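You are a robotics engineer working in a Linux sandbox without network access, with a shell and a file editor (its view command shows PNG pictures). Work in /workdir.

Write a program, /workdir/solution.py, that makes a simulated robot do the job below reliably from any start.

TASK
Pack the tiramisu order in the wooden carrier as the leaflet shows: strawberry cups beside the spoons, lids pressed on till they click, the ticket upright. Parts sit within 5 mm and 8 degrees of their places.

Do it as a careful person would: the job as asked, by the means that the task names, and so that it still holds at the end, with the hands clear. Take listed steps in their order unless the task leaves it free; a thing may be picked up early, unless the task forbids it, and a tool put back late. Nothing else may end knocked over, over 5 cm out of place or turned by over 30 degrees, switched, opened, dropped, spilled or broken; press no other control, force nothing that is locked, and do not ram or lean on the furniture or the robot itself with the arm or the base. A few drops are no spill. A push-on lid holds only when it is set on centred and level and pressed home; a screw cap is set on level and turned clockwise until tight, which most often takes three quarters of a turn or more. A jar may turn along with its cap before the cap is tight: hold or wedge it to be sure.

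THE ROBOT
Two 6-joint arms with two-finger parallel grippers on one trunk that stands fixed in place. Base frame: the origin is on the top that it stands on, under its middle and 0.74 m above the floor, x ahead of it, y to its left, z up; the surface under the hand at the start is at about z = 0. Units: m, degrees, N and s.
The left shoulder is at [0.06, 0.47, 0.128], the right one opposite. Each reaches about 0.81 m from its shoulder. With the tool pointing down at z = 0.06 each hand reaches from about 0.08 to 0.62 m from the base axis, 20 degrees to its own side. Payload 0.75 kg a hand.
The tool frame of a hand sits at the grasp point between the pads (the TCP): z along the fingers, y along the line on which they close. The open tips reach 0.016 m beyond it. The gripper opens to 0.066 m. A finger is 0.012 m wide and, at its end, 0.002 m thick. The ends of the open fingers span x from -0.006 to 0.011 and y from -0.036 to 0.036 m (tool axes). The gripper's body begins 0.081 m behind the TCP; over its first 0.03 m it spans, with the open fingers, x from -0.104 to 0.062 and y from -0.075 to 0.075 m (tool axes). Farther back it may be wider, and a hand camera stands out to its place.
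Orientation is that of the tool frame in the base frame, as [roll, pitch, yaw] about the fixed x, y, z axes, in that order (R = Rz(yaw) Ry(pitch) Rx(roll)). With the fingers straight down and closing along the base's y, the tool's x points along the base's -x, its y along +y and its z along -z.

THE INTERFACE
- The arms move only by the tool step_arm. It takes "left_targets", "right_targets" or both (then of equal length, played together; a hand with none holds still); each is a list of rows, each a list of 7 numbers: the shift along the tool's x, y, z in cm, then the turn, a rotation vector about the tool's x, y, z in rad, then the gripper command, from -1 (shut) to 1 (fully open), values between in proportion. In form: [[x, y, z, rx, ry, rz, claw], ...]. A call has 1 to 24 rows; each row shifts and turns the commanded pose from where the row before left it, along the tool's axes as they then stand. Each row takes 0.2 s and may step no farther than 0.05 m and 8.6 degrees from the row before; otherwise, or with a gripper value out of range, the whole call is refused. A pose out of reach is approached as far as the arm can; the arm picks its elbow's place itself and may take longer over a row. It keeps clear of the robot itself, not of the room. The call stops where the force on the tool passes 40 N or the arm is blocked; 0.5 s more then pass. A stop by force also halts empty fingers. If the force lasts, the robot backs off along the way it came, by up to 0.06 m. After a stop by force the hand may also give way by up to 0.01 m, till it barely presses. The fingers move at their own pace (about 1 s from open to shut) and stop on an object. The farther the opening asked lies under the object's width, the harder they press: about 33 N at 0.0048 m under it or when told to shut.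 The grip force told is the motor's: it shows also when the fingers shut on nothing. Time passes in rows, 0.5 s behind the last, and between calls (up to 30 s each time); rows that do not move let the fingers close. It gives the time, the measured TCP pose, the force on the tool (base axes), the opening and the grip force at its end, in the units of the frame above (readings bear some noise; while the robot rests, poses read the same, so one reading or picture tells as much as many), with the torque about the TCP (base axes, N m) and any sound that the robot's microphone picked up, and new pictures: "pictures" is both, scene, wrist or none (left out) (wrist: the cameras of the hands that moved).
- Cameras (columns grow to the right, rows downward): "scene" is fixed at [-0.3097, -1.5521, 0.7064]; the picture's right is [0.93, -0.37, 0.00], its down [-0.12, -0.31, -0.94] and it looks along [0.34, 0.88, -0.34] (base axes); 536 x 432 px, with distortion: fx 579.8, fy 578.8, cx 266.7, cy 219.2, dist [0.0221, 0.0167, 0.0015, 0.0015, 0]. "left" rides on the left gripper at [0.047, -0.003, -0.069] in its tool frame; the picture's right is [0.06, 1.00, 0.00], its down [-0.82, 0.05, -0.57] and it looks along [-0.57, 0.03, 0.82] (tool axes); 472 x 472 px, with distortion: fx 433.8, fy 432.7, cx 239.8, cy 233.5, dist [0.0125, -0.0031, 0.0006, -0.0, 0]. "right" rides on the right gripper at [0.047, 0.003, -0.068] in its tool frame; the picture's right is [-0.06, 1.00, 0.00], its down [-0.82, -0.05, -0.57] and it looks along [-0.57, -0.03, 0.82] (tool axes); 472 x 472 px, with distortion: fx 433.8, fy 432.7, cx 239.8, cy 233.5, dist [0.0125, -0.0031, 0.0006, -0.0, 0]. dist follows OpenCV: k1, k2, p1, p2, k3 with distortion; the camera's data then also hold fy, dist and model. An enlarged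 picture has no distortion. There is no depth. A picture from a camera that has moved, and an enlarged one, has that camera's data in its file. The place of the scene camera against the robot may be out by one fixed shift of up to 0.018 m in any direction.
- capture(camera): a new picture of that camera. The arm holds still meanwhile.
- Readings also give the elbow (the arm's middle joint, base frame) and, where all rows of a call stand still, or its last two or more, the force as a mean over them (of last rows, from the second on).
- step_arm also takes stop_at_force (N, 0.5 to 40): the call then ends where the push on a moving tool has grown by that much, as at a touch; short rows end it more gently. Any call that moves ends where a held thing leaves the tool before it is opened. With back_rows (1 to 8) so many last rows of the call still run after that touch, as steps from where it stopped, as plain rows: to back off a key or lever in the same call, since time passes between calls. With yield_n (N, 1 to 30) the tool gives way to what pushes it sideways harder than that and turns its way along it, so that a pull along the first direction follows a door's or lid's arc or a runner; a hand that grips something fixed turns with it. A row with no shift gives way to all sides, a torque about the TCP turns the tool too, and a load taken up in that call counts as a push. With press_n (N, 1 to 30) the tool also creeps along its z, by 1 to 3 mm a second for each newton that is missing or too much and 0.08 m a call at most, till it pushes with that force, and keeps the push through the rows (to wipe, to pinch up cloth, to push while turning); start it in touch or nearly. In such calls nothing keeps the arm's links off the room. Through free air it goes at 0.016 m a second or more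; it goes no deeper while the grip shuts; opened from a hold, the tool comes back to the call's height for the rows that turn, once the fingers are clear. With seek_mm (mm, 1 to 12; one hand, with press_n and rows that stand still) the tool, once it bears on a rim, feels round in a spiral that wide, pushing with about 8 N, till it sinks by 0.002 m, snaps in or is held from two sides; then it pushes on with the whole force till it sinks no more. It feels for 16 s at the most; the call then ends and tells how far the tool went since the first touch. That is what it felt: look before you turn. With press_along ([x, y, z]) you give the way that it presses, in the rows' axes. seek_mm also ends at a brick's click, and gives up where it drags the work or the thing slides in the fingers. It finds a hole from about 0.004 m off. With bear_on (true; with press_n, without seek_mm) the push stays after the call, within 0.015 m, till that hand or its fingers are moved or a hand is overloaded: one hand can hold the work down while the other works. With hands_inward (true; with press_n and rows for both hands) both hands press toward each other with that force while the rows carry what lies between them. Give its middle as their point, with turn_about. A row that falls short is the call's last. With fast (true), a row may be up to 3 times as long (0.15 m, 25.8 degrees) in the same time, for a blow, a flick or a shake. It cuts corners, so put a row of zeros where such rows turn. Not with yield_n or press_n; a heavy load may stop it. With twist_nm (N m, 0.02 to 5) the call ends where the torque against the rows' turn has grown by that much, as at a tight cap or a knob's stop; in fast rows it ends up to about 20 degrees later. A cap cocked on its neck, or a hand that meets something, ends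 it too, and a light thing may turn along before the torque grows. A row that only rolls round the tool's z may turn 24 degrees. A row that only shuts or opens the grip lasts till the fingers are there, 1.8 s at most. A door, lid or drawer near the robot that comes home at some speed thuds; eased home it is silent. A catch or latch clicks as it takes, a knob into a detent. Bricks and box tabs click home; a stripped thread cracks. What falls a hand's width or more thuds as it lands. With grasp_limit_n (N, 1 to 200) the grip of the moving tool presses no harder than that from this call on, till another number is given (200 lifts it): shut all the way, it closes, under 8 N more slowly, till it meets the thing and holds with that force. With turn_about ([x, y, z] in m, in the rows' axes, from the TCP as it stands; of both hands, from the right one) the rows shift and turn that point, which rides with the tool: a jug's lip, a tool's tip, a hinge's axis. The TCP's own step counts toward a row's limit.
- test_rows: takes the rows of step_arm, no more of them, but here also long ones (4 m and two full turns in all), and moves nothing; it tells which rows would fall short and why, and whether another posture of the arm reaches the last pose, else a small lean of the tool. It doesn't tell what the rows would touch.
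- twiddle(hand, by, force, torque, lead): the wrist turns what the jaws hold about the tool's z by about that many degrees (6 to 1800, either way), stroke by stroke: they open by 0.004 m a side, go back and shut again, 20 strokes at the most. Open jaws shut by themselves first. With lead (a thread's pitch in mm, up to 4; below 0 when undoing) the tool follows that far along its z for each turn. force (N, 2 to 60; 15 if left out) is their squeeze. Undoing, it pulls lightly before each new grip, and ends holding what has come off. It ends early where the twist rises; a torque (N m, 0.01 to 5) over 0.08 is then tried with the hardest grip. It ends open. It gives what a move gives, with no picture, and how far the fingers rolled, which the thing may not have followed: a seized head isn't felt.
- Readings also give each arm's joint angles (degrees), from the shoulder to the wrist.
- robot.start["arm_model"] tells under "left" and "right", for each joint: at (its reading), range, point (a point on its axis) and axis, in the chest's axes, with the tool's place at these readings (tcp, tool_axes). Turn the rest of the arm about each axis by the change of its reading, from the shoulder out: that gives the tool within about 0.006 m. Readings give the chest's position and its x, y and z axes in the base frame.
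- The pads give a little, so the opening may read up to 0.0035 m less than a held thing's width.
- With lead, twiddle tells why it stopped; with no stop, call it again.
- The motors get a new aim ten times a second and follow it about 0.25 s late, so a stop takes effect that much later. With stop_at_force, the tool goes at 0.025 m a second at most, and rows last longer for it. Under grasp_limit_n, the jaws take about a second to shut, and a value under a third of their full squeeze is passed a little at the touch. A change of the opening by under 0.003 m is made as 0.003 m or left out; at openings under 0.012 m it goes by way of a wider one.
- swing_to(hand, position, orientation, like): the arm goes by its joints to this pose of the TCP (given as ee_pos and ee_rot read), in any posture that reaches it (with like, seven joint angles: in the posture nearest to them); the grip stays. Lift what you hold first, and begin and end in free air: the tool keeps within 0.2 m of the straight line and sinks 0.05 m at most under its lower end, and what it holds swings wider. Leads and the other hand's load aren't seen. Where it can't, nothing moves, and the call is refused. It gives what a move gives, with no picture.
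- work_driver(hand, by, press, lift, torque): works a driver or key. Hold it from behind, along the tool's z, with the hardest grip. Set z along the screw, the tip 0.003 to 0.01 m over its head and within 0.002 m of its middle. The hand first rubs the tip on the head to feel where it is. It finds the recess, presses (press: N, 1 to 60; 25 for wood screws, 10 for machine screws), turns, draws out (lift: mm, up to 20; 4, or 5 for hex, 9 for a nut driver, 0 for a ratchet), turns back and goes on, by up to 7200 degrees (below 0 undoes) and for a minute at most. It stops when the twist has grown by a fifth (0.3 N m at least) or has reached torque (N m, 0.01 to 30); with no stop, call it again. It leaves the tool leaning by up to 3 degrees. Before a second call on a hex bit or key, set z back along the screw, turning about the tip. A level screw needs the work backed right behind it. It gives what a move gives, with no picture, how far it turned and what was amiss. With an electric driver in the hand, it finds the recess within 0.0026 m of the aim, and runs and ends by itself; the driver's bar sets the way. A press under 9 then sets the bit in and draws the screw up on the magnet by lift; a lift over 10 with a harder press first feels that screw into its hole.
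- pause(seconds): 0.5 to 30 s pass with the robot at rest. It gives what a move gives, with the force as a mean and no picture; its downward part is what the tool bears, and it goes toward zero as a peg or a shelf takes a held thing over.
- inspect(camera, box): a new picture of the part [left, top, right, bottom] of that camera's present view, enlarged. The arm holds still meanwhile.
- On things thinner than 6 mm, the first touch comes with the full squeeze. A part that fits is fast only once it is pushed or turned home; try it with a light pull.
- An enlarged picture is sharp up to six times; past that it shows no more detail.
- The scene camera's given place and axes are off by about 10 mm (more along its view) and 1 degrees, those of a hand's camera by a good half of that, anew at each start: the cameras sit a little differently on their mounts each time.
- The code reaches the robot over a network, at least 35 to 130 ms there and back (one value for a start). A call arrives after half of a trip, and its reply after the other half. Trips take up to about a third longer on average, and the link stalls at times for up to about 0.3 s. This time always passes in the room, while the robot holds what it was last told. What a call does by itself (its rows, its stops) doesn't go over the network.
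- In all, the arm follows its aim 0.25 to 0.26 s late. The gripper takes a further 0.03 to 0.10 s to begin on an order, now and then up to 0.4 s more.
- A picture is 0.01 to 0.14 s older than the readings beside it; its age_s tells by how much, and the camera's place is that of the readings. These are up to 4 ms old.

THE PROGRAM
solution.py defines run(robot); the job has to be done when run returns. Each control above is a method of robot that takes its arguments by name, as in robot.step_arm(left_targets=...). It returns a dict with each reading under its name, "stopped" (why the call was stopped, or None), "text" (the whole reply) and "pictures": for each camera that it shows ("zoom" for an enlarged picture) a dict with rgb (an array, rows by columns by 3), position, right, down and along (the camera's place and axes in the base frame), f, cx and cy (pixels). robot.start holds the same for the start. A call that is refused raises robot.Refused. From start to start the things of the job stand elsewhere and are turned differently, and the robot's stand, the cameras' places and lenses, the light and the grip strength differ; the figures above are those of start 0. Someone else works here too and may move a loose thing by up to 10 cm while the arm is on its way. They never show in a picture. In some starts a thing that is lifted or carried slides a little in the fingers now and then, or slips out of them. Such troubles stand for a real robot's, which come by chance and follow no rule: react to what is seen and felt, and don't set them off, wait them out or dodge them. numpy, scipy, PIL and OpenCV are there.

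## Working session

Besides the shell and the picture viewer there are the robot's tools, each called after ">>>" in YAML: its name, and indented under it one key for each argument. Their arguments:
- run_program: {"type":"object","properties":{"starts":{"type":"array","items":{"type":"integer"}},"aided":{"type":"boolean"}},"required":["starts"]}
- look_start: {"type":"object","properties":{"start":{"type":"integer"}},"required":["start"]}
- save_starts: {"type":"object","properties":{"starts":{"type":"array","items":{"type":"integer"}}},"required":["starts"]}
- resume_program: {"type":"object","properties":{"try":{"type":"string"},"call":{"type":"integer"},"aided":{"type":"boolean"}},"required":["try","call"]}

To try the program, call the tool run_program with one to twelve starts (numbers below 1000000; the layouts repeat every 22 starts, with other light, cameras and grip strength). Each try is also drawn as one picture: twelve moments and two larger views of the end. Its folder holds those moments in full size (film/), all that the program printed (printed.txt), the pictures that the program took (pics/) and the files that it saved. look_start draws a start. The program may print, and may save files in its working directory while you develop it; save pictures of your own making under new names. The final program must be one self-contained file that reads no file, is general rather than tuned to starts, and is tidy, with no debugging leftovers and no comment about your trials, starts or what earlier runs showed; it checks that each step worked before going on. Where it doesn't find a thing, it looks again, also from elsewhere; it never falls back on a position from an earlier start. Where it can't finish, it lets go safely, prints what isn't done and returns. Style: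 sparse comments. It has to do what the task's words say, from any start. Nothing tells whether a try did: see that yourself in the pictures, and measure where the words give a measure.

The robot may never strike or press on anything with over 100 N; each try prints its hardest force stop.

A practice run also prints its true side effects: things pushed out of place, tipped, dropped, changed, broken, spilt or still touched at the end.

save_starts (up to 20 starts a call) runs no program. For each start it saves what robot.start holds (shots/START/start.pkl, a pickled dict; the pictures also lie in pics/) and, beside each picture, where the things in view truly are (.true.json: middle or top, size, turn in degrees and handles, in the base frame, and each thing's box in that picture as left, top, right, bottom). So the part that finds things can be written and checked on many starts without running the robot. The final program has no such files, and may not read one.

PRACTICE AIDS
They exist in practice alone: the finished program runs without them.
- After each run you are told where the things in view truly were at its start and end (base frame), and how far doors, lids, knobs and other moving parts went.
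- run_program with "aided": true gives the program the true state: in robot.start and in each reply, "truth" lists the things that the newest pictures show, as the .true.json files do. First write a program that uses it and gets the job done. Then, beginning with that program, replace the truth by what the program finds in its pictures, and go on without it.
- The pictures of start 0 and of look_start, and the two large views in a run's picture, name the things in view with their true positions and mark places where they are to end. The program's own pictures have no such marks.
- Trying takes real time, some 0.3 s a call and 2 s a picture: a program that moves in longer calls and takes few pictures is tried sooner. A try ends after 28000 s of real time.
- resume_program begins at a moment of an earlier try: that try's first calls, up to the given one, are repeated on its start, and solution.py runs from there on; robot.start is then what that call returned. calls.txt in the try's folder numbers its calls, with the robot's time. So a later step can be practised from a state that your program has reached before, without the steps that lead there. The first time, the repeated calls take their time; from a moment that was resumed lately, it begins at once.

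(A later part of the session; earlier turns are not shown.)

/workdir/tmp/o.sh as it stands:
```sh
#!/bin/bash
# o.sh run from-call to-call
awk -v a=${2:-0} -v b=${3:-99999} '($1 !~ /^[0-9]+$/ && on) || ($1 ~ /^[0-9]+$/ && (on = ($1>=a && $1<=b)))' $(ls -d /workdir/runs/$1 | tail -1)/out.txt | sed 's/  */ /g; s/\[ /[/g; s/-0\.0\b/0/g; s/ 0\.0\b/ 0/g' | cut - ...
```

```bash
cd /workdir; cat src/e_room.py src/f_survey.py
```

```text
# ---------------------------------------------------------------- clearance

def distance(solid, points, round_=False):
    """Signed distance from points to a box, or to the upright cylinder in it."""
    half = (solid[1] - solid[0]) / 2
    x, y, z = (np.abs(points[..., axis] - middle) for axis, middle in enumerate(solid.mean(0)))
    away = np.array([np.hypot(x, y) - half[0], z - half[2]] if round_ else [x - half[0], y - half[1], z - half[2]])
    return np.sqrt((np.maximum(away, 0) ** 2).sum(0)) + np.minimum(away.max(0), 0)


def balls(solid, radius, pitch):
    """Spheres (x, y, z, r) that fill a box."""
    radius = min(radius, (solid[1] - solid[0]).min() / 2)
    axes = [np.linspace(low + radius, high - radius, int(np.ceil((high - low - 2 * radius - 1e-6) / pitch)) + 1)
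            for low, high in solid.T]
    return np.array([(*p, radius) for p in itertools.product(*axes)])


LINK = 48 * MM
HAND_SOLIDS = [box(28, 64, -18, 18, -95, -58), box(-45, 64, -76, 76, -112, -81), box(-105, -45, -45, 45, -150, -81),
               box(-45, 40, -45, 45, -215, -112)]
HAND_BALLS = np.vstack([balls(solid, 16 * MM, 24 * MM) for solid in HAND_SOLIDS])
FINGER_BALLS = np.vstack([
    balls(box(max(-3.5 - 0.42 * h, -40), min(8.5 + 0.2 * h, 22), 0, 2 * r, 17 - h - r, 17 - h + r), r * MM,
          max(4, 1.3 * r) * MM)
    for h, r in ((h, min(1 + 0.22 * h, 15)) for h in (1, 4, 8, 13, 19, 26, 35, 46, 59, 74, 90))])


def hand_balls(width):
    one = FINGER_BALLS + [0, width / 2, 0, 0]
    return np.vstack([one, one * [1, -1, 1, 1], HAND_BALLS])


def hand_solids(width):
    half = width / 2 / MM
    return HAND_SOLIDS + [
        np.sort(box(-4 - 0.42 * h, 9 + 0.2 * h, half, half + 2 + 0.44 * h, 17 - h, 27 - h) * [1, side, 1], axis=0)
        for h in range(10, 101, 10) for side in (-1, 1)]


def part_balls(kind, G):
    if kind.round:
        radius, top = kind.solids[0][1, 1:]
        rim = np.vstack([circle(radius - 5 * MM, z, 16)[0] for z in np.arange(5 * MM, top, 10 * MM)])
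        spheres = np.c_[rim, np.full(len(rim), 5 * MM)]
    else:
        spheres = np.vstack([balls(solid, 6 * MM, 14 * MM) for solid in kind.solids])
    return np.c_[carry(G, spheres[:, :3]), spheres[:, 3]]


def forearm(arm, T):
    """An arm's forearm and elbow as an obstacle, with its tool at T."""
    _, axes, elbow, _ = arm.frames(arm.angles(T))
    half = LINK / MM
    return ([box(-half, half, -half, half, -half, arm.fore / MM + half)], True,
            pose(elbow, np.c_[np.cross(axes[2], axes[3]), axes[2], axes[3]]))


def clearance(arm, poses, spheres, obstacles, floor=0.0):
    """For each tool pose, the least gap from the forearm and the spheres on the tool to the obstacles."""
    points = spheres[:, :3] @ poses[:, :3, :3].transpose(0, 2, 1) + poses[:, None, :3, 3]
    _, _, elbow, wrist = arm.frames(arm.angles(poses))
    points = np.hstack([points, np.linspace(elbow, wrist, 9, axis=1)])
    radii = np.r_[spheres[:, 3], [LINK] * 9]
    gap = points[..., 2] - floor
    for solids, round_, T in obstacles:
        local = carry(inv(T), points)
        near = distance(np.array([np.min(solids, (0, 1)), np.max(solids, (0, 1))]), local) - radii < 0.04
        for solid in solids if near.any() else ():
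            gap[near] = np.minimum(gap[near], distance(solid, local[near], round_))
    return np.minimum((gap - radii).min(1), 0.04)


def sweep(A, B, axis, long_way):
    """Poses from A to B on an arc round an upright axis, keeping a load level."""
    share = np.linspace(0, 1, 25)
    a, b = (complex(*(T[:2, 3] - axis[:2])) for T in (A, B))
    ground = np.linspace(abs(a), abs(b), 25) * np.exp(1j * (np.angle(a) + share * np.angle(b / a)))
    spin = np.angle(complex(*B[:2, 1]) / complex(*A[:2, 1]))
    spin -= long_way * np.sign(spin) * 2 * np.pi
    poses = blend(A, flat(0, 0, -spin) @ B, share)
    points = np.c_[ground.real + axis[0], ground.imag + axis[1], poses[:, 2, 3]]
    return pose(points, about(2, share * spin) @ poses[:, :3, :3])


def drawn_in(arm, T, by, aside=0.0):
    inward = unit((arm.shoulder - T[:3, 3]) * [1, 1, 0])
    return shifted(T, inward * by + np.cross(UP, inward) * aside)


def aloft(arm, T, height):
    """The pose raised to a height, and turned more plumb if the wrist needs that."""
    T = raised(T, max(0, height - T[2, 3]))
    poses = blend(T, pose(T[:3, 3], rot(np.cross(UP, T[:3, 2])) @ T[:3, :3]), (0, 0.3, 0.6))
    return poses[np.argmax(arm.strain(arm.angles(poses)) < 0.85)]


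def facing(arm, target, heading, tilt, range_):
    """Tool pose that has the target at this range, in the part of the picture that is free of the fingers."""
    T = downward((0, 0, 0), heading, tilt)
    return shifted(T, target - carry(T @ arm.mount, unit(np.array([0, -0.1, 1])) * range_))


def outlook(arm, radius, z, tilt, azimuth):
    heading = np.sign(arm.shoulder[1]) * azimuth * DEG
    return downward(np.r_[arm.shoulder[:2] + radius * about(2, heading)[:2, 0], z], heading, tilt * DEG)


# how far a way is lifted, drawn in and swung aside at either end: plain ones first, then an assortment
DETOURS = [[end, end] for end in itertools.product((0, 0.02, 0.04, 0.07, 0.1, 0.15), (0, 0.05), (0,))]
DETOURS += list(np.random.default_rng(0).uniform((0, 0, -1), 1, (90, 2, 3)) ** (2, 2, 3) * (0.2, 0.14, 0.12))
# radius round the shoulder, height, tilt and azimuth (below 0: inward)
PARKED = (0.15, 0.26, -20, -5)
OUTLOOKS = [(0.27, 0.31, -10, azimuth) for azimuth in (-86, -58, -30, -2)] + [(0.15, 0.26, -20, -65), PARKED]
OTHER_OUTLOOKS = [(0.3, 0.3, 8, azimuth) for azimuth in (-72, -44, -16, 12)] + [(0.17, 0.27, -20, -35), PARKED]


class Thing:
    def __init__(self, kind):
        self.kind, self.T = kind, None
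        self.base, self.seat = None, None  # the rack or carrier that it sits in, and its pose there
        self.seen_home = False

    @property
    def middle(self):
        return carry(self.T, UP * self.kind.height)


class Room:
    """The arms and the things on the table."""

    def __init__(self, robot):
        self.robot = robot
        self.left, self.right = self.arms = [Arm(robot, hand) for hand in HANDS]
        self.left.partner, self.right.partner = self.right, self.left
        self.things = [Thing(kind) for kind in [CARRIER, LEAFLET, RACK] + ORDER]
        self.carrier, self.leaflet, self.rack = self.things[:3]
        self.fixed = [([box(-55, 55, -55, 55, 0, 600)], True, pose())]
        for arm in self.arms:
            berth = [box(-116, 116, -116, 116, 0, 90), box(-70, 70, -70, 70, 0, 165)]
            self.fixed.append((berth, True, flat(*arm.shoulder[:2])))

    def all_of(self, *kinds):
        return [thing for thing in self.things if thing.kind in kinds]

    def standing(self, *skip):
        held = [arm.load for arm in self.arms]
        return [t for t in self.things if t.T is not None and t not in skip and t not in held]

    def put(self, thing, T, base=None):
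        thing.T, thing.base, thing.seat = T, base, base and inv(base.T) @ T
        for other in self.things:
            if other.base is thing:
                other.T = T @ other.seat

    def obstacles(self, arm, *skip, partner_at=None):
        """What an arm must keep clear of, with the other hand where it is or at the poses given."""
        found = self.fixed + [(t.kind.solids, t.kind.round, t.T) for t in self.standing(*skip)]
        other = arm.partner
        for T in [other.tool()] if partner_at is None else partner_at:
            found += [(hand_solids(other.width), False, T), forearm(other, T)]
            if other.load and other.load not in skip:
                found.append((other.load.kind.solids, other.load.kind.round, T @ other.grip))
        return found

    def route(self, arm, goal):
        """A clear joint path to a pose, as low as may be but above whatever stands on the table."""
        start, obstacles, spheres = arm.tool(), self.obstacles(arm), hand_balls(arm.width)
        if arm.load:
            spheres = np.vstack([spheres, part_balls(arm.load.kind, arm.grip)])
        ends = np.array([start, goal])
        needed = clearance(arm, ends, spheres, obstacles) - 1.5 * MM
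        if needed[1] < -2 * MM:
            raise Blocked(f"something is where the {arm.hand} hand should go")
        allowed = max(0.9, arm.strain(arm.angles(ends)).max() + 0.05)
        lowest = (ends[:, 2, 3] - (ends[:, 2, :3] @ spheres[:, :3].T + ends[:, 2:3, 3]).min(1)).max() + 0.072
        best = None
        for detour, way in itertools.product(DETOURS, range(3)):
            A, B = (aloft(arm, drawn_in(arm, T, *by), max(min(ends[:, 2, 3]), lowest) + lift)
                    for T, (lift, *by) in zip(ends, detour))
            if way == 2:
                across = np.linspace(arm.angles(A), arm.angles(B), 25)
            else:
                across = arm.angles(sweep(A, B, arm.shoulder, way))
            path = np.vstack([arm.angles(blend(start, A, np.linspace(0, 1, 7))), across,
                              arm.angles(blend(B, goal, np.linspace(0, 1, 7)))])
            if arm.strain(path).max() > allowed or np.abs(np.diff(path, axis=0)).max() > 25 * DEG:
                continue
            poses = arm.tool(path)
            # near either end the gap may be as small as it is there
            along = np.linalg.norm(poses[:, None, :3, 3] - ends[:, :3, 3], axis=2)
            least = np.minimum((needed + 0.15 * along).min(1), 0.018)
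            spare = (clearance(arm, poses, spheres, obstacles) - least).min()
            if spare >= 0:
                return path
            if best is None or spare > best[0]:
                best = spare, path
        if best is None or best[0] < -0.008:
            raise Blocked(f"the {arm.hand} arm has no clear way")
        return best[1]

    def travel(self, arm, goal):
        if not arm.load and arm.claw < 1:
            arm.fingers(OPEN)
        for _ in range(3):
            if np.abs(arm.angles(goal) - arm.q).max() < 0.7 * DEG or arm.follow(self.route(arm, goal))[1]:
                return
        raise Trouble(f"the {arm.hand} arm is held up")

    def park(self, arm):
        if arm.claw < 1 or np.abs(arm.angles(outlook(arm, *PARKED)) - arm.q).max() > 12 * DEG:
            self.travel(arm, outlook(arm, *PARKED))

    def vantages(self, arm, target, ranges, partner_at=None):
        """Easy, clear tool poses from which the camera faces a point."""
        azimuth = np.arctan2(*(target - arm.shoulder)[1::-1])
        poses = np.array([facing(arm, target, azimuth + turn * DEG, tilt * DEG, range_) for range_ in ranges
                          for turn in range(-90, 91, 15) for tilt in (-25, -12, 0, 12, 25, 38)])
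        poses = poses[arm.strain(arm.angles(poses)) < 0.72]
        gaps = clearance(arm, poses, hand_balls(OPEN), self.obstacles(arm, partner_at=partner_at), 0.05)
        return poses[gaps > 0.03]

    def blank(self, arm):
        """A view that serves only to tell what a camera would have in sight."""
        return View(self.robot.start["pictures"][arm.hand], arm)

    def look(self, arm):
        return View(self.robot.capture(camera=arm.hand)["pictures"][arm.hand], arm)

# ---------------------------------------------------------------- finding things

STILL = spread(2, 2, 0.1, 0.1, 0.1, 1.5)
ROUGH = spread(12, 12, 0.1, 0.1, 0.1, 6)
TABLE = ((0.0, 0.66), (-0.62, 0.68))


def expect(room, view, thing, T, cov, doubt=None, partner_at=None):
    """A fit, not yet settled, of a thing near the pose T."""
    arm, back = view.arm, inv(view.camera)
    cov = cov + seen_from(arm.mount @ back @ T, arm.doubt if doubt is None else doubt)
    screens = [(solids, back @ P) for solids, _, P in room.obstacles(arm, thing, partner_at=partner_at)]
    if arm.load not in (None, thing):
        screens.append((arm.load.kind.solids, inv(arm.mount) @ arm.grip))
    return Fit(view, thing.kind.shape, back @ T, cov, screens)


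def sight(room, view, thing, T, cov, doubt=None):
    """Fits a thing near the pose T."""
    fit = expect(room, view, thing, T, cov, doubt)
    sigma, size = np.sqrt(np.diag(fit.cov)), np.abs(np.array(thing.kind.solids)).max() / 2
    reach = 2.5 * np.hypot(sigma[:3].max(), size * sigma[3:].max()) * view.f[0] / np.linalg.norm(fit.M[:3, 3])
    return fit.settle(int(np.clip(reach, 5, 70)))


def upright(fit, kind):
    """The pose on the table of a thing that a fit has found."""
    middle = carry(fit.T, UP * kind.height)
    return flat(*middle[:2], 0 if kind.round else yaw_of(fit.T))


def best_views(views, kind, T, count):
    """The views that show the most of a part's outline, from the nearest."""
    def merit(view):
        M = inv(view.camera) @ T
        here = carry(M, np.reshape([list(itertools.product(*solid.T)) for solid in kind.solids], (-1, 3)))
        shown = (view.shows(view.project(here)) & (here[:, 2] > 0.02)).mean()
        return shown ** 2 / np.linalg.norm(M[:3, 3])
    return [view for view in sorted(views, key=merit, reverse=True)[:count] if merit(view) > 0]


def plan_view(views, tint, z, xs, ys):
    """The level z seen from above: how much each spot looks like that material, -0.5 to 0.5."""
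    points = np.stack([*np.meshgrid(xs, ys), np.full((len(ys), len(xs)), z)], -1).reshape(-1, 3)
    total, weight = np.zeros(len(points)), np.full(len(points), 1e-6)
    for view in views:
        camera = view.camera
        here = carry(inv(camera), points)
        uv = view.project(here)
        w = view.shows(uv) * (here[:, 2] > 0.02) * ((camera[2, 3] - z) / np.linalg.norm(here, axis=1)) ** 4
        total += w * (sample(view.map(tint), uv.reshape(len(ys), len(xs), 2)).ravel() - 0.5)
        weight += w
    return (total / weight).reshape(len(ys), len(xs)).astype(np.float32)


def candidates(views, kind, area, count, pitch=4 * MM):
    """Likely poses of a part in an area, the best first, by its footprint."""
    reach = int(np.abs(np.array(kind.solids)[:, :, :2]).max() * 1.45 / pitch) + 5
    xs, ys = (np.arange(low - reach * pitch, high + reach * pitch, pitch) for low, high in area)
    image = plan_view(views, "wood or card" if kind is CARRIER else kind.shape.tint, kind.height, xs, ys)
    steps = np.arange(-reach, reach + 1) * pitch
    grid = np.stack(np.meshgrid(steps, steps, [0.0]), -1)[:, :, 0]
    outline = [solid * [1, 1, 0] + [[0, 0, -1], [0, 0, 1]] for solid in kind.solids]
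    yaws = np.arange(-40, 41, 4) if kind is LEAFLET else np.arange(0, 1 if kind.round else 180, 4)
    scores = []
    for yaw in yaws * DEG:
        away = np.min([distance(solid, grid @ about(2, yaw), kind.round) for solid in outline], axis=0)
        inside, outside = away < -2 * MM, (away > 3 * MM) & (away < 15 * MM)
        template = (inside / inside.sum() - outside / outside.sum()).astype(np.float32)
        scores.append(cv2.matchTemplate(image, template, cv2.TM_CCORR))
    score, which, found = np.max(scores, axis=0), np.argmax(scores, axis=0), []
    while len(found) < count and score.max() > 0.25:
        row, column = np.unravel_index(score.argmax(), score.shape)
        found.append(flat(xs[column + reach], ys[row + reach], yaws[which[row, column]] * DEG))
        cv2.circle(score, (int(column), int(row)), max(10, reach // 2), 0, -1)
    return found


def confirm(room, thing, views, guesses, cov):
    """Takes the guess that the views bear out best as the thing's pose."""
    kind = thing.kind
    views = best_views(views, kind, guesses[0], 3)
    trials = [[sight(room, view, thing, T, cov) for view in views] for T in guesses]
    fits = max(trials, key=lambda fits: sum(fit.count * fit.support for fit in fits))
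    for fit in fits:
        if fit.good and np.linalg.eigvalsh(fit.cov[:2, :2])[-1] < (3 * MM) ** 2:
            T = upright(fit, kind)
            twins = [t for t in room.standing(thing) if t.kind.round and kind.round]
            if all(apart(T, t.T) > 0.04 for t in twins):
                room.put(thing, T)
                return True
    return False


def orient_rack(room, views, before):
    """Settles which way round the rack stands: as it did before, or else by the ticket."""
    rack = room.rack
    ways = [rack.T, rack.T @ flat(0, 0, np.pi)]
    if before is not None:
        return room.put(rack, max(ways, key=lambda T: T[:3, 0] @ before[:3, 0]))
    slot = flat(0, RACK_TICKET * MM, 0, TICKET.height)
    xs = np.arange(-0.02, 0.021, 0.004)
    rack.T = max(ways, key=lambda T: plan_view(views, "yellow", slot[2, 3], *((T @ slot)[:2, 3:] + xs)).sum())
    for thing, y in zip(room.all_of(TICKET) + room.all_of(SPOON), (RACK_TICKET,) + RACK_SLOTS):
        room.put(thing, rack.T @ flat(0, y * MM, -np.pi / 2, RACK_FLOOR), rack)


def locate(room, thing, views, anywhere=False):
    """Finds a thing that stands on the table: where it was, or near there, or anywhere."""
    kind, before = thing.kind, thing.T
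    if before is not None and confirm(room, thing, views, [before], STILL):
        return True
    area = TABLE if anywhere or before is None else before[:2, 3:] + [-0.13, 0.13]
    for T in candidates(views, kind, area, 10 if kind.round else 4):
        if confirm(room, thing, views, [T @ flat(0, 0, k * np.pi / 2) for k in range(kind.turns)], ROUGH):
            if kind is RACK:
                orient_rack(room, views, before)
            return True
    return False


def calibrate(arms, fits):
    """Fits both arms' errors to sightings of one part that lies still on the table."""
    count = len(ERROR_SIZES)
    start = np.r_[fits[0].T[:2, 3], yaw_of(fits[0].T)]
    weights = []
    for fit in fits:
        cov = fit.cov + seen_from(fit.view.arm.mount @ fit.M, spread(0.4, 0.4, 0.4, 0.12, 0.12, 0.12))
        weights.append(np.linalg.inv(np.linalg.cholesky(cov)))

    def place(x):
        return flat(*(start + x[2 * count:] * [50 * MM, 50 * MM, 10 * DEG]))

    def misses(x):
        for arm, errors in zip(arms, x[:2 * count].reshape(2, count)):
            arm.errors = errors * ERROR_SIZES
        back = inv(place(x))
        return np.array([weight @ untwist(back @ fit.view.camera @ fit.M) for fit, weight in zip(fits, weights)])

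    x = np.concatenate([arm.errors / ERROR_SIZES for arm in arms] + [np.zeros(3)])
    for tolerance in (1e6, 100, 25, 15):
        miss = misses(x)
        trust = 1 / np.sqrt(1 + (miss ** 2).sum(1, keepdims=True) / tolerance)
        J = np.array([((misses(x + step) - miss) * trust).ravel() * 1e3 for step in np.eye(len(x)) * 1e-3]).T
        x = x - np.linalg.solve(J.T @ J + np.eye(len(x)), J.T @ (miss * trust).ravel() + x)
    misses(x)
    return place(x)


def find_mount(arm, views):
    """Finds the camera's place on the hand from the open fingers, which stay put in its pictures."""
    view = View({**views[0].picture, "rgb": np.mean([view.picture["rgb"] for view in views], axis=0)}, arm)
    view.free[2:-2, 3:-2] = True
    told = arm.mount
    cov = seen_from(inv(told), spread(6, 6, 6, 0.35, 0.35, 0.35))
    fits = [Fit(view, Fingers(view.width), inv(told @ pose(UP * depth * MM)), cov).settle(70)
            for depth in (0, -6, 6, -12, 12)]
    best = max(fits, key=lambda fit: fit.support)
    if best.support < 0.5:
        return
    arm.mount = inv(best.M)
    arm.grey = np.median([view.grey for view in views], axis=0)
    arm.table = np.median([view.table for view in views])
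    for view in views:
        view.develop()


def scan(room, arm, outlooks=OUTLOOKS):
    room.park(arm.partner)
    views = []
    for place in outlooks:
        room.travel(arm, outlook(arm, *place))
        views.append(room.look(arm))
    return views


def calibrate_on_carrier(room, views):
    """Calibrates the arms, if both cameras have seen the carrier."""
    carrier = room.carrier
    fits = [fit for fit in (sight(room, view, carrier, carrier.T, STILL) for view in views) if fit.good]
    if {fit.view.arm for fit in fits} != set(room.arms):
        return False
    carrier.T = calibrate(room.arms, fits)
    return True


def understand(room, views, doubt):
    """Finds all that the views show, given how far the arms' reckoning may be off."""
    for arm in room.arms:
        arm.doubt = doubt
    for T in candidates(views, LEAFLET, TABLE, 1):
        room.leaflet.T = T @ pose((-5 * MM, 0, 0), about(1, 27 * DEG))  # it leans back
    for thing in room.all_of(RACK, ICE, HOLDER, STRAWBERRY, COFFEE, LID):
        locate(room, thing, views)
    return room.leaflet.T is not None and room.rack.T is not None


def circle_carrier(room, arm, views):
    """Pictures of the carrier from postures unlike those of the views so far."""
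    poses = room.vantages(arm, room.carrier.middle, (0.26, 0.32))
    seen, more = [view.q for view in views if view.arm is arm], []
    for _ in range(min(5, len(poses))):
        seen.append(arm.angles(poses[np.linalg.norm(arm.angles(poses)[:, None] - seen, axis=2).min(1).argmax()]))
        try:
            room.travel(arm, arm.tool(seen[-1]))
        except Blocked:
            continue
        more.append(room.look(arm))
    room.park(arm)
    return more


def survey(room):
    """Finds the things on the table and calibrates both arms on the carrier."""
    views = []
    for outlooks in OUTLOOKS, OTHER_OUTLOOKS:
        for arm in room.arms:
            views += scan(room, arm, outlooks)
            if arm.grey is None:
                find_mount(arm, [view for view in views if view.arm is arm])
        calibrated = (all(arm.grey is not None for arm in room.arms) and locate(room, room.carrier, views)
                      and calibrate_on_carrier(room, views))
        if calibrated and understand(room, views, spread(3, 3, 3, 0.8, 0.8, 0.8)):
            break
    if not calibrated:
        raise Trouble("the cameras don't find their fingers and the carrier")
    for arm in room.arms[::-1]:
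        views += circle_carrier(room, arm, views)
    calibrate_on_carrier(room, views)
    understand(room, views, spread(1.2, 1.2, 1.2, 0.3, 0.3, 0.3))
```

```bash
cd /workdir; cat src/g_plan.py src/h_hand.py src/i_job.py
```

```text
# ---------------------------------------------------------------- choosing grips

class Hold:
    """A way to take a part; lengths in mm."""

    def __init__(self, headings, height, depth, width, opening, squeeze, back=0, cost=0.0):
        self.headings = np.array(headings) * DEG  # of the tool in the part's frame
        self.height, self.back = height * MM, back * MM  # of the grip on the part
        self.pad = np.array([2 * MM, 0, TIP - depth * MM])  # of the grip on the tool
        self.width, self.opening, self.squeeze, self.cost = width * MM, opening * MM, squeeze, cost
        self.turns = pose(np.zeros((len(headings), 3)), about(2, self.headings - self.headings[0]))

    def grasps(self, tilt):
        point = about(2, self.headings[0]) @ [-self.back, 0, self.height + 4 * MM * abs(np.sin(tilt))]
        return self.turns @ downward(point, self.headings[0], tilt) @ pose(-self.pad)


ANY = range(0, 360, 15)
CUP_HOLD = Hold(ANY, 57, 13, 51, 66, 10)
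HOLDS = {ICE: [Hold((0, 180), 17.5, 5, 36, 52, 20)], HOLDER: [Hold((0, 180), 46, 10, 4, 26, 20)],
         STRAWBERRY: [CUP_HOLD], COFFEE: [CUP_HOLD], LID: [Hold(ANY, 7, 4, 56, 66, 10)],
         SPOON: [Hold((90, 270), 84, 9, 2, 22, 20), Hold((0, 180), 82, 7, 17, 36, 15, cost=0.8)],
         TICKET: [Hold((0, 180), 74, 9, 1.5, 22, 20), Hold((0, 180), 74, 9, 1.5, 22, 20, back=20, cost=0.3)]}
# how high over its seat a part meets its opening, and how well centred it must be there along x and y (mm)
ENTRY = {ICE: (8, 1.2, 0.7), HOLDER: (9, 0.6, 0.6), STRAWBERRY: (29, 1.3, 1.3), COFFEE: (29, 1.3, 1.3),
         LID: (7, 0.8, 0.8), SPOON: (32, 0.5, 2), TICKET: (20, 0.9, 0.5)}
TILTS = np.arange(-48, 49, 8) * DEG


def effort(room, arm, poses, thing, opening):
    """How awkward each tool pose is for taking or leaving a thing; infinite where it can't be had."""
    q = arm.angles(poses)
    strain = np.maximum(arm.strain(q), arm.strain(arm.angles(raised(poses, 0.045))))
    cost = np.where(strain < 0.97, 3 * np.maximum(strain - 0.4, 0) ** 2, np.inf)
    cost += 0.2 * (q[:, 5] / np.pi) ** 2 + 0.6 * (1 + poses[:, 2, 2]) + arm.shyness(q)
    cost += 2 * np.maximum(0, -poses[:, 1, 3] * np.sign(arm.shoulder[1]))
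    ok = np.isfinite(cost)
    gap = clearance(arm, poses[ok], hand_balls(opening), room.obstacles(arm, thing, partner_at=[]), -1)
    cost[ok] += np.where(gap > 0.5 * MM, np.maximum(1 - gap / 0.012, 0) ** 2, np.inf)
    return cost


def turn_cost(kind, angle):
    """The ticket should keep its printed side the way the leaflet shows."""
    return (kind is TICKET) * 0.6 * (1 - np.cos(angle))


def plan(room, thing, source, target):
    """The cost, arm, hold and grasp of the best way to carry a thing between two poses in one go."""
    best = np.inf, None, None, None
    for arm, hold, tilt in itertools.product(room.arms, HOLDS[thing.kind], TILTS):
        grasps = hold.grasps(tilt)
        end_on = (thing.kind in FLAT) * np.exp(-((tilt / DEG + 35) / 14) ** 2)  # as its camera would see it
        cost = hold.cost + end_on + effort(room, arm, source @ grasps, thing, hold.opening)
        if cost.min() < best[0]:
            turning = turn_cost(thing.kind, hold.headings[:, None] - hold.headings)
            cost += (effort(room, arm, target @ grasps, thing, hold.opening) + turning).min(1)
            if cost.min() < best[0]:
                best = cost.min(), arm, hold, grasps[cost.argmin()]
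    return best


def best_turn(room, arm, target):
    """Of the turns in which the held thing looks the same, the easiest one at the target."""
    thing, hold = arm.load, arm.hold
    cost = effort(room, arm, target @ hold.turns @ inv(arm.grip), thing, hold.opening)
    cost += turn_cost(thing.kind, hold.headings - hold.headings[0])
    if np.isinf(cost.min()):
        raise Trouble(f"the {thing.kind.name} can't be brought to its place")
    return hold.turns[cost.argmin()]


def seats(kind):
    """Where parts of a kind belong, in the carrier's frame."""
    holes = [flat(x * MM, y * MM, 0, FLOOR) for x, y in HOLES]
    return {ICE: [pose(UP * FLOOR)], HOLDER: [pose(UP * LEDGE)], STRAWBERRY: holes[:2], COFFEE: holes[2:],
            LID: [raised(hole, LID_SEAT) for hole in holes],
            SPOON: [flat(110.15 * MM, y * MM, 0, SPOON_FLOOR) for y in SPOON_SLOTS[::-1]],
            TICKET: [flat(0, 102 * MM, 0, TICKET_FLOOR)]}[kind]

# ---------------------------------------------------------------- handling

RIGID = spread(0.2, 0.2, 0.2, 0.05, 0.05, 0.05)
LEANING = spread(2, 2, 0.3, 3.5, 3.5, 2.5)
SLID = spread(3, 0.4, 3, 0.8, 4, 0.8)
ROUGHLY = np.eye(2) / (1.5 * MM)
# where to aim, in three rounds of three, at an opening that a part doesn't enter
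AIMS = np.array([[(0, 0), (0, 0), (1, 1)], [(0, 0), (-1, -1), (1, -1)], [(-1, 1), (2, 1.5), (-2, -1.5)]]) * 0.8 * MM


def watch(room, arm, target, flaw, partner_at=None):
    """Brings a camera to see a point, from an easy posture whose view has little flaw; False if there is none."""
    poses = room.vantages(arm, target, (0.24, 0.3, 0.38), partner_at)
    q, blank = arm.angles(poses), room.blank(arm)
    cost = 4 * np.linalg.norm(target - (poses @ arm.mount)[:, :3, 3], axis=1) + [flaw(blank.moved(at)) for at in q]
    cost += arm.strain(q) + arm.shyness(q) + 0.08 * q[:, 5] ** 2 + 0.1 * np.abs(q - arm.q).sum(1)
    for T in poses[np.argsort(cost)[:6]]:
        try:
            room.travel(arm, T)
            return True
        except Blocked:
            continue
    return False


def track(room, view):
    """Fits the carrier in a picture and follows it where it has been shifted."""
    carrier = room.carrier
    fit = sight(room, view, carrier, carrier.T, RIGID)
    for cov in spread(4, 4, 0.1, 0.1, 0.1, 2), ROUGH:
        if fit.support < 0.85:
            wider = sight(room, view, carrier, carrier.T, cov)
            if wider.support > fit.support + 0.08 and wider.count > fit.count:
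                fit = wider
    if fit.good and fit.count > 60:
        T = upright(fit, CARRIER)
        shift = np.linalg.norm(untwist(inv(carrier.T) @ T) * [1, 1, 1, 0, 0, 0.1])
        room.put(carrier, blend(carrier.T, T, [np.clip(shift / (4 * MM), 0.4, 1)])[0])
    elif fit.support < 0.5 and len(fit.outline()[0]) > 120:
        raise Trouble("the carrier isn't where it was")
    return fit


def regard(room, arm, view):
    """Measures how the held thing sits in the fingers, and how uncertain that is."""
    thing, pad, fits = arm.load, pose(arm.hold.pad), []
    for scale in (1, 3):
        cov = seen_from(inv(pad) @ arm.grip, SLID * np.outer(*[[scale, 1, scale, 1, scale, 1]] * 2))
        if thing.kind is SPOON and arm.hold.width > 0.01:
            cov += spread(0, 0, 0, 0, 0, 4)
        fits.append(sight(room, view, thing, arm.tool(view.q) @ arm.grip, cov, RIGID))
        if fits[0].edged > 0.75:
            break
    fit = fits[-1] if fits[-1].edged > fits[0].edged + 0.1 else fits[0]
    arm.loose = cov
    if fit.edged > 0.5 and fit.support > 0.3 and fit.count >= 12:
        arm.grip, arm.loose = arm.mount @ fit.M, fit.cov + spread(0.4, 0.4, 0.4, 0.3, 0.3, 0.3)


def pick(room, arm, thing, hold, grasp):
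    gate = np.max(thing.kind.solids, (0, 1))[2] - hold.height + TIP - hold.pad[2] + 2 * MM
    above = raised(thing.T @ grasp, gate + 0.016)
    if thing.kind in FLAT:  # from straight above, little of it shows
        looks = np.array([shifted(above, above[:3, 2] * [-back, -back, 0]) @ pose((0, aside, 0))
                          for back in (0.06, 0.03, 0) for aside in (-0.024, 0.024)])
        above = looks[np.argmin(effort(room, arm, looks, thing, OPEN) + np.repeat([0, 0.4, 0.8], 2))]
    room.travel(arm, above)
    fit = sight(room, room.look(arm), thing, thing.T, LEANING if thing.base else STILL)
    if not fit.good:
        raise Trouble(f"the {thing.kind.name} isn't where it was")
    room.put(thing, flat(*fit.T[:2, 3], yaw_of(fit.T), thing.T[2, 3]), thing.base)
    if hold.opening < OPEN:
        arm.fingers(hold.opening)
    arm.glide(raised(fit.T @ grasp, gate + 0.012))
    if arm.descend(fit.T @ grasp, hold.pad, gate, ROUGHLY) < 3 * MM:
        arm.fingers(0, grasp_limit_n=hold.squeeze)
    if not max(hold.width / 4, hold.width - 6 * MM) < arm.width < hold.width + 2.5 * MM:
        withdraw(arm, hold)
        raise Trouble(f"the fingers missed the {thing.kind.name}")
    grip = inv(arm.tool()) @ fit.T
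    arm.load, arm.hold, arm.grip = thing, hold, shifted(grip, [0, -carry(grip, UP * hold.height)[1], 0])
    arm.glide(raised(arm.tool(), 0.04), 0.012)
    regard(room, arm, room.look(arm))


def onlook(room, arm, relative):
    """Brings the other camera to where it adds most to what the holding hand's own will see."""
    thing, carrier = arm.load, room.carrier
    held = carrier.T @ relative
    tool = held @ inv(arm.grip)
    own = expect(room, room.blank(arm).moved(arm.angles(tool)), carrier, carrier.T, RIGID)
    ours = arm.loose + seen_from(relative, own.foresee())

    def flaw(view):
        theirs = seen_from(relative, expect(room, view, carrier, carrier.T, RIGID, None, [tool]).foresee() + RIGID)
        learnt = ours + theirs - expect(room, view, thing, held, ours + theirs, RIGID, [tool]).foresee()
        gain = ours @ np.linalg.inv(ours + theirs)
        unknown = np.sqrt(np.diag(ours - gain @ learnt @ gain.T)[:2])
        return 2.5 * np.linalg.norm(unknown / ENTRY[thing.kind][1:] / MM)

    watch(room, arm.partner, held[:3, 3], flaw, [arm.tool(), tool, raised(tool, -0.04)])


def align(room, arm):
    """Looks with both cameras; returns where the arm should take the carrier to be, going by the held thing."""
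    carrier, view, side = room.carrier, room.look(arm), room.look(arm.partner)
    base = track(room, side)
    regard(room, arm, view)
    held = arm.tool() @ arm.grip
    own = sight(room, view, carrier, carrier.T, RIGID)
    if own.support > 0.45 and own.count >= 10:
        relative, cov = inv(own.T) @ held, own.cov
    else:
        relative, cov = inv(carrier.T) @ held, seen_from(inv(arm.tool()) @ carrier.T, arm.doubt)
    if base.good:
        ours, theirs = arm.loose + seen_from(relative, cov), seen_from(relative, base.cov + RIGID)
        seen = sight(room, side, arm.load, base.T @ relative, ours + theirs, RIGID)
        if seen.good:
            relative = relative @ twist(ours @ np.linalg.solve(ours + theirs, untwist(inv(seen.guess) @ seen.M)))
    return held @ inv(relative)


def lower(room, arm, seat, aim):
    """Lowers the held thing into its opening; False, with the thing lifted again, if it bears on the rim."""
    kind = arm.load.kind
    entry, *within = np.array(ENTRY[kind]) * MM
    target = align(room, arm) @ seat @ flat(*aim)
    gauge = target[:2, :2].T / np.c_[within]
    if arm.descend(target @ inv(arm.grip), arm.grip[:3, 3], entry, gauge) < 5 * MM:
        relative = inv(align(room, arm) @ seat) @ arm.tool() @ arm.grip
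        highest = relative[2, 3] + np.abs(relative[2, :2]) @ kind.solids[0][1, :2]
        if highest < 5 * MM:
            return True
    arm.glide(raised(target, entry + 12 * MM) @ inv(arm.grip), 0.01)
    return False


def withdraw(arm, hold):
    arm.load = None
    arm.fingers(hold.opening)
    arm.glide(raised(arm.tool(), 0.04), 0.012)


def approach(room, arm, down, rise):
    """Brings the tool that high over a pose, or nearer to the shoulder where that is out of easy reach."""
    poses = np.array([raised(drawn_in(arm, down, pull), rise) for pull in np.arange(0, 0.1, 0.015)])
    room.travel(arm, poses[np.argmax(arm.strain(arm.angles(poses)) < 0.85)])


def place(room, arm, seat):
    """Puts the held thing on its seat in the carrier, with the other hand's camera looking on."""
    thing, carrier = arm.load, room.carrier
    seat = seat @ best_turn(room, arm, carrier.T @ seat)
    hover = max(ENTRY[thing.kind][0] * MM, 0.04 - seat[2, 3]) + 0.016
    for aims in AIMS:
        approach(room, arm, carrier.T @ seat @ inv(arm.grip), max(hover, 0.08 - seat[2, 3]))
        onlook(room, arm, raised(seat, hover))
        track(room, room.look(arm.partner))
        arm.glide(raised(carrier.T @ seat, hover) @ inv(arm.grip))
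        if any(lower(room, arm, seat, aim) for aim in aims):
            room.put(thing, carrier.T @ seat, carrier)
            return withdraw(arm, arm.hold)
        arm.partner.failures.append(arm.partner.q)
    raise Trouble(f"the {thing.kind.name} won't go in")


def set_down(arm, target, gate):
    """Lowers the held thing by feel and lets it go."""
    for aim in AIMS.reshape(-1, 2)[1:]:
        goal = target @ flat(*aim) @ inv(arm.grip)
        arm.glide(raised(goal, gate + 0.012), 0.01)
        if arm.descend(goal, arm.grip[:3, 3], gate, ROUGHLY * 2) < 5 * MM:
            break
    withdraw(arm, arm.hold)


def put_back(room, arm):
    """Returns the held thing to where it was taken from."""
    thing = arm.load
    target = thing.T @ best_turn(room, arm, thing.T)
    approach(room, arm, target @ inv(arm.grip), 0.05)
    regard(room, arm, room.look(arm))
    set_down(arm, target, ENTRY[thing.kind][0] * MM if thing.base else 0.005)


def press_on(arm, lid):
    """Presses a lid home with the shut fingertips; True if it clicks."""
    tip = np.array([2.6 * MM, 0, TIP])
    goal = shifted(arm.tool(), carry(lid.T, UP * 15 * MM) - carry(arm.tool(), tip))
    arm.fingers(0, grasp_limit_n=10)
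    arm.descend(goal, tip, 0.008, ROUGHLY * 0.6)
    arm.press(tip)
    arm.glide(raised(goal, 0.04))
    return arm.clicked

# ---------------------------------------------------------------- the job

TRIES = 5


def overview(room, point, *skip, steep=0.9):
    """A picture of a point and its surroundings, or None if no camera gets to see it."""
    def flaw(view):
        eye = view.camera[:3, 3]
        hidden = any(hides(solids, carry(inv(T), eye), carry(inv(T), [point]))
                     for solids, _, T in room.obstacles(view.arm, *skip))
        return 2 * abs(unit(eye - point)[2] - steep) + 3 * hidden

    for arm in sorted(room.arms, key=lambda arm: np.linalg.norm(arm.shoulder - point)):
        room.park(arm.partner)
        if watch(room, arm, point, flaw):
            return room.look(arm)
    return None


def search(room, thing):
    """Makes sure where a thing on the table and its neighbours stand, looking further afield if need be."""
    views = []
    if thing.T is not None:
        middle, contents = thing.middle, [other for other in room.things if other.base is thing]
        for shift in (0, 0), (-0.08, 0), (0, 0.08), (0, -0.08), (0.08, 0):
            view = overview(room, middle + np.r_[shift, 0], thing, *contents)
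            views += [view] if view else []
            if view and locate(room, thing, views):
                for other in room.standing(thing):
                    if other.kind in ORDER and not other.base and np.linalg.norm(other.middle - middle) < 0.2:
                        locate(room, other, views)
                return True
    for outlooks, arm in itertools.product((OUTLOOKS, OTHER_OUTLOOKS), room.arms):
        views += scan(room, arm, outlooks)
        if locate(room, thing, views, anywhere=True):
            return True
    return False


def require(room, thing):
    if not search(room, thing):
        raise Lost(f"the {thing.kind.name} isn't found")


def measure(room, view, things):
    """Measures where things sit in the carrier; returns those that are seen on their seats."""
    base, seen = track(room, view), []
    for thing in things if base.good else ():
        cov = LEANING if thing.kind in FLAT else spread(2.5, 2.5, 0.5, 0.3, 0.3, 1)
        fit = sight(room, view, thing, base.T @ thing.seat, cov, RIGID)
        middle = pose(UP * thing.kind.height)
        off = untwist(inv(fit.guess @ middle) @ fit.M @ middle)
        if fit.good and np.linalg.norm(off[:3]) < 5 * MM and np.linalg.norm(off[3:]) < 8 * DEG:
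            room.put(thing, room.carrier.T @ inv(base.T) @ fit.T, room.carrier)
            seen.append(thing)
    return seen


def check(room, thing, *views):
    """Looks whether a thing sits where it was put, and where the cups stand now."""
    T, things = thing.T, [thing]
    if thing.kind.round:
        things += [cup for cup in room.all_of(STRAWBERRY, COFFEE) if cup.base and cup is not thing]
    later = (overview(room, thing.middle, thing, room.carrier, steep=steep) for steep in (0.9, 0.65, 0.4))
    thing.seen_home = any(view and thing in measure(room, view, things) for view in itertools.chain(views, later))
    if not thing.seen_home:
        room.put(thing, flat(*T[:2, 3], yaw_of(T)))
        if search(room, thing):
            raise Trouble(f"the {thing.kind.name} has left its seat")
        room.put(thing, T, room.carrier)


def bring(room, thing, seat):
    """Carries a thing to a seat, presses it on if it is a lid, and checks it."""
    if thing.kind is LID:
        cup = min(room.all_of(STRAWBERRY, COFFEE), key=lambda cup: apart(cup.seat, seat))
        seat = flat(*cup.seat[:2, 3], 0, seat[2, 3])
    _, arm, hold, grasp = plan(room, thing, thing.T, room.carrier.T @ seat)
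    if not arm:
        raise Trouble(f"the {thing.kind.name} can't be brought to its place")
    room.park(arm.partner)
    try:
        pick(room, arm, thing, hold, grasp)
        arm.clicked = False
        place(room, arm, seat)
    except Trouble:
        arm.failures.append(arm.q)
        raise
    if thing.kind is LID and not press_on(arm, thing):
        raise Trouble("a lid didn't click")
    check(room, thing, *[room.look(arm.partner)] if thing.kind in FLAT else [])


def stops(room, thing, seat):
    """The seats on a thing's way: one of its kind that is still free comes first if no arm spans the whole way."""
    home = room.carrier.T
    taken = [other.seat for other in room.all_of(thing.kind) if other.base is room.carrier]
    if not plan(room, thing, thing.T, home @ seat)[1]:
        for via in seats(thing.kind)[::-1]:
            if (all(apart(via, other) > 0.01 for other in taken) and plan(room, thing, thing.T, home @ via)[1]
                    and plan(room, thing, home @ via, home @ seat)[1]):
                return via, seat
    return [seat]


def recover(room, seat, trouble):
    """Empties the hands after a trouble, and notes where a thing that slipped is likely to be."""
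    for arm in room.arms:
        if arm.load and not isinstance(trouble, Slipped):
            try:
                put_back(room, arm)
            except Slipped:
                pass
        if arm.load:
            thing, T, home = arm.load, arm.tool() @ arm.grip, room.carrier.T @ seat
            withdraw(arm, arm.hold)
            if apart(T, home) < 0.01:
                room.put(thing, home, room.carrier)
            elif apart(T, thing.T) > 0.01:
                room.put(thing, flat(*T[:2, 3], yaw_of(T)))


def pack(room, kind, seat):
    """Fills a seat with the handiest thing of its kind, trying anew after a trouble."""
    carrier = room.carrier
    if kind in FLAT and room.rack.T is None:
        require(room, room.rack)
    for arm in room.arms:
        arm.failures.clear()
    things = [thing for thing in room.all_of(kind) if thing.base is not carrier]
    thing = min(things, key=lambda t: np.inf if t.T is None else plan(room, t, t.T, carrier.T @ seat)[0])
    for attempt in range(1, TRIES + 1):
        try:
            if attempt > 1:
                require(room, carrier)
            if thing.base is carrier:
                check(room, thing)
                if kind is not LID and apart(thing.seat, seat) < 0.01:
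                    return
            elif attempt > 1 or not thing.base:
                require(room, thing.base or thing)
            for stop in stops(room, thing, seat):
                bring(room, thing, stop)
            return
        except Trouble as trouble:
            if attempt == TRIES or isinstance(trouble, Lost):
                raise
            recover(room, seat, trouble)


def let_go(room, arm):
    """Empties a hand: the thing goes back where it came from, or else down where it is."""
    try:
        put_back(room, arm)
    except Trouble:
        if arm.load:
            T = arm.tool() @ arm.grip
            set_down(arm, raised(T, -T[2, 3]), 0.005)


def run(robot):
    room = Room(robot)
    steps = [(kind, seat) for kind in dict.fromkeys(ORDER) for seat in seats(kind)]
    try:
        survey(room)
        while steps:
            pack(room, *steps[0])
            del steps[0]
    except Trouble as trouble:
        print(f"Stopped, as {trouble}. Not packed: {', '.join(kind.name for kind, _ in steps)}.")
    for thing in room.things:
        if thing.base is room.carrier and not thing.seen_home:
            print(f"Not confirmed: that the {thing.kind.name} sits in its place.")
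    for arm in room.arms:
        try:
            if arm.load:
                let_go(room, arm)
            room.park(arm)
        except Trouble as trouble:
            print(f"The {arm.hand} arm isn't parked, as {trouble}.")
```

```bash
cd /workdir; W=260 bash tmp/o.sh 023_start10 505 560; cat tmp/logger.py
```

```text
 515 684 !! step_arm None {'heard': 'snap'}
 515 684 descend gate 8: 32.9/2.2 25.4/1.7 15.4/0.8 12.3/1.1 12.6/0.6 7.6/1.1 3.4/0.2 3.2/0.3 3.2/0.4 3.2/0.5!3 3.1/0.7!4 2.2/1.0!5 [-0.4 0.2 0.2]
 516 685 press [4 14 17] [0 0 0.1 0 0 -0.1]
 517 687 press_on -> True
 517 687 check lid
 521 695 fit#313 l carrie OK 1.00/1.00 397 [-0.2 0.2 0.2 0.2 0.1 0.1] tru [2.4 -2.0 0.2] y0 t0
 521 695 fit#314 l lid OK 1.00/1.00 74 [1.6 0.9 0 0 0 0] tru [3.0 -1.7 0.4] y-149 t0
 521 695 fit#315 l strawb BAD 0.00/0.00 0 [0 0 0 0 0 0] tru [0.9 -3.6 0.1] y-107 t0
 521 695 fit#316 l strawb BAD 0.00/0.00 0 [0 0 0 0 0 0] tru [2.3 -3.0 -0.1] y116 t0
 521 695 fit#317 l coffee BAD 0.00/0.00 0 [0 0 0 0 0 0] tru [1.0 -3.8 0.2] y83 t0
 521 695 fit#318 l coffee BAD 0.00/0.00 0 [0 0 0 0 0 0] tru [1.7 -2.9 0.1] y161 t0
 521 695 pack spoon 
 521 695 pick left spoon tilt 40 w17
 523 699 fit#319 l spoon BAD 0.46/0.46 25 [-0.5 1.2 0 -2.2 -1.4 0] tru [6.4 -3.2 -0.1] y-0 t3
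 523 699 pick TROUBLE the spoon isn't where it was
 523 699 recover 
 523 699 search carrier
 526 707 fit#320 r carrie OK 1.00/1.00 121 [-0.2 0.6 0.3 0.1 -0.1 -0.2] tru [2.9 -1.8 0.4] y-0 t0
 526 707 search -> True
 526 707 search rack
 529 714 fit#321 l rack OK 0.93/0.95 86 [10.9 0.9 0.8 0 -0.1 -0.1] 
 529 714 search -> True
 529 714 pick left spoon tilt 40 w17
 531 720 fit#322 l spoon BAD 0.21/0.21 12 [0.1 -0.2 0 -0.5 0.5 0] tru [4.3 -14.4 0] y-0 t3
 531 720 pick TROUBLE the spoon isn't where it was
 531 720 recover 
 531 720 search carrier
 534 728 fit#323 r carrie OK 1.00/1.00 119 [0.1 -0.2 0.3 0.1 -0.1 0] tru [2.6 -1.8 0.4] y-0 t0
 534 728 search -> True
 534 728 search rack
 537 735 fit#324 l rack OK 0.89/0.93 84 [-5.9 -1.3 0.6 0 0.1 3.9] 
 537 735 search -> True
 537 735 pick left spoon tilt 48 w17
 539 739 fit#325 l spoon BAD 0.25/0.25 12 [0.3 0.1 0.1 4.3 1.0 0.1] tru [5.6 15.8 0] y-0 t3
 539 739 pick TROUBLE the spoon isn't where it was
 539 739 recover 
 539 739 search carrier
 542 748 fit#326 r carrie OK 1.00/1.00 124 [0.2 0.2 0.2 0.1 -0.2 0] tru [2.7 -1.9 0.3] y-0 t0
 542 748 search -> True
 542 748 search rack
 545 755 fit#327 l rack OK 0.90/0.96 85 [0 0 0.7 0 -0.1 0] 
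 545 755 search -> True
 545 755 pick left spoon tilt -48 w17
 547 760 fit#328 l spoon BAD 0.12/0.24 10 [0.5 -1.1 -0.1 1.3 1.5 -0.1] tru [6.9 15.2 -0.1] y-0 t3
 547 760 pick TROUBLE the spoon isn't where it was
 547 760 recover 
 547 760 search carrier
 550 768 fit#329 r carrie OK 1.00/1.00 111 [-0.1 0.2 0.1 0.1 -0.1 -0.1] tru [2.9 -1.8 0.1] y-0 t0
 550 768 search -> True
 550 768 search rack
 553 775 fit#330 l rack OK 0.85/0.91 79 [5.9 2.0 0.6 0 -0.1 -0.1] 
 553 775 fit#331 l rack OK 0.80/0.82 71 [9.9 -2.2 0.6 0 -0.1 -4.0] 
 553 775 search -> True
 553 775 pick left spoon tilt 40 w17
 555 781 fit#332 l spoon BAD 0.00/0.07 0 [-0.1 0 0 0.1 -0.2 0] tru [3.8 29.7 0] y-0 t3
 555 781 pick TROUBLE the spoon isn't where it was
 555 781 pack TROUBLE the spoon isn't where it was
Stopped, as the spoon isn't where it was. Not packed: spoon, spoon, spoon, spoon, ticket.
 556 785 end, real 826 s

import pickle as _pk, sys as _sys, traceback as _tb, time as _time
def wrap(a): return (a+np.pi)%(2*np.pi)-np.pi
_U=np.repeat([1000,1/DEG],3)
class _S: states={}; log=[]; fits=[]; t=0; truth={}; n=0
class _Log:
    def __init__(s, robot):
        s._r=robot; s.start=robot.start; s.Refused=robot.Refused; _S.log=[('start',{},s._slim(robot.start))]
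    def _slim(s,r):
        r=dict(r); r['pictures']={k:{**p,'rgb':cv2.imencode('.png',np.ascontiguousarray(p['rgb']))[1]} for k,p in r.get('pictures',{}).items()}; return r
    def __getattr__(s,name):
        def call(**k):
            r=getattr(s._r,name)(**k); _S.log.append((name,k,s._slim(r))); _S.t=r.get('t',_S.t)
            odd={a:b for a,b in r.items() if b is not None and not isinstance(b,np.ndarray) and a not in ('t','text','pictures','truth','stopped','stops so far') and not a.startswith('stopped') and not a.startswith(('left_','right_','chest','left joints','right joints'))}
            if r.get('stopped') or (odd and name!='capture'): _p('!!',name,r.get('stopped'),odd)
            return r
        return call
def _p(*a): print('%4d %5.0f'%(len(_S.log)-1,_S.t),*a)
_vi=View.__init__
def _view(s,picture,arm): s.i=len(_S.log)-1; _vi(s,picture,arm)
View.__init__=_view
_set=Fit.settle
def _se(s,reach): s.reach=reach; return _set(s,reach)
Fit.settle=_se
_sight=sight
def sight(room,view,thing,T,cov,doubt=None):
    f=_sight(room,view,thing,T,cov,doubt); a=view.arm
    _S.fits.append(dict(i=view.i,hand=a.hand,q=view.q,width=view.width,mount=a.mount,errors=a.errors,grey=a.grey,table=a.table,kind=thing.kind.name,guess=f.guess,prior=f.prior,reach=f.reach,behind=f.behind,M=f.M,support=f.support,count=f.count,good=f.good))
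    if _S.n:
        tr=_S.log[view.i][2].get('truth'); e=''
        if tr:
            tr=tr['things'] if isinstance(tr,dict) else tr; c=carry(f.T,np.mean([np.min(thing.kind.solids,(0,1)),np.max(thing.kind.solids,(0,1))],0)*([0,0,1] if thing.kind is not CARRIER else 1))
            t=min([t for t in tr if thing.kind.name.split()[-1 if thing.kind.name[0]=='p' else 0] in t['name']],key=lambda t:np.linalg.norm(t['centre']-c),default=None)
            if t: e='tru %s y%.0f t%s'%((c-t['centre'])*1e3,wrap(yaw_of(f.T)-t['yaw']*DEG)/DEG,t['tilt'])
        _p('   fit#%d'%(len(_S.fits)-1),a.hand[0],thing.kind.name[:6],'OK' if f.good else 'BAD','%.2f/%.2f'%(f.support,f.edged),f.count,untwist(inv(T)@f.T)*_U,e)
    return f
_desc=Arm.descend; _corr=Arm.correct
def _de(s,goal,point,gate,within):
    tr=[]; ps=[s.push(point)]
    def co(s,e,p): r=_corr(s,e,p); tr.append(s.error(goal,point)*_U); ps.append(s.push(point)); return r
    Arm.correct=co; tr.append(s.error(goal,point)*_U)
    try: r=_desc(s,goal,point,gate,within)
    finally: Arm.correct=_corr
    _p('   descend gate %.0f:'%(gate*1e3),' '.join('%.1f/%.1f'%(-e[2],np.hypot(*e[:2]))+('!%.0f'%(p-np.median(ps)) if abs(p-np.median(ps))>2.5 else '') for e,p in zip(tr,ps)),tr[-1][3:]); return r
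Arm.descend=_de
_fing=Arm.fingers
def _fi(s,w,**k):
    r=_fing(s,w,**k)
    if w==0: _p('   shut %.1f F %s'%(s.width*1e3,r[s.hand+'_finger_force']))
    return r
Arm.fingers=_fi
_prs=Arm.press
def _pr(s,point):
    n=len(_S.log); T=s.tool(); _prs(s,point); _p('   press',*[np.array(r[2][s.hand+'_wrist_force']).round().astype(int) for r in _S.log[n:]],s.error(T,point)*_U)
Arm.press=_pr
def _wrap(name):
    f=globals()[name]
    def g(*a,**k):
        if name not in ('track','lower','place'): _p(name,*[x.hand if isinstance(x,Arm) else x.kind.name if isinstance(x,Thing) else x.name if isinstance(x,Kind) else '' for x in a],*(['tilt %.0f w%.0f'%(-np.arcsin(a[4][2,0])/DEG,a[3].width*1e3)] if name=='pick' else []))
        if name=='pack': _S.states[len(_S.log)-1]=_state(a[0])
        try: r=f(*a,**k)
        except Trouble as e: _p(name,'TROUBLE',e); raise
        if name=='survey': _S.n=1; _S.room=a[0]; _p('carrier',a[0].carrier.T[:2,3],yaw_of(a[0].carrier.T)/DEG,[t.kind.name for t in a[0].things if t.T is None])
        if name=='check' and not a[1].seen_home: _p('UNSEEN')
        if isinstance(r,(bool,np.bool_)): _p(' ',name,'->',r)
        return r
    globals()[name]=g
for _n in ('survey','pack','pick','place','lower','check','search','put_back','recover','press_on','track'):
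    if _n in globals(): _wrap(_n)
def _state(R):
    ix=lambda t: None if t is None else R.things.index(t)
    return _pk.dumps(dict(arms=[{k:v for k,v in vars(a).items() if k not in ('robot','partner','load','hold')} for a in R.arms],things=[{**{k:v for k,v in vars(t).items() if k not in ('kind','base')},'base':ix(t.base)} for t in R.things]))
_run=run
def run(robot):
    np.set_printoptions(suppress=True,precision=1,linewidth=200,floatmode='fixed')
    r=_Log(robot); out=_sys.stdout; _sys.stdout=open('out.txt','w',buffering=1); t0=_time.time()
    import builtins
    def pr(*a): builtins.print(*a); builtins.print(*a,file=out)
    globals()['print']=lambda *a,**k: builtins.print(*a,**k) if k or _sys._getframe(1).f_code.co_name=='_p' else pr(*a)
    try: _run(r)
    except BaseException:
        print(_tb.format_exc(),flush=True); print(_tb.format_exc()[-300:],file=out)
    finally:
        _p('end, real %.0f s'%(_time.time()-t0)); _sys.stdout=out; _pk.dump(_S.log,open('log.pkl','wb')); _pk.dump(_S.fits,open('fits.pkl','wb')); _pk.dump(_S.states,open('states.pkl','wb'))
```

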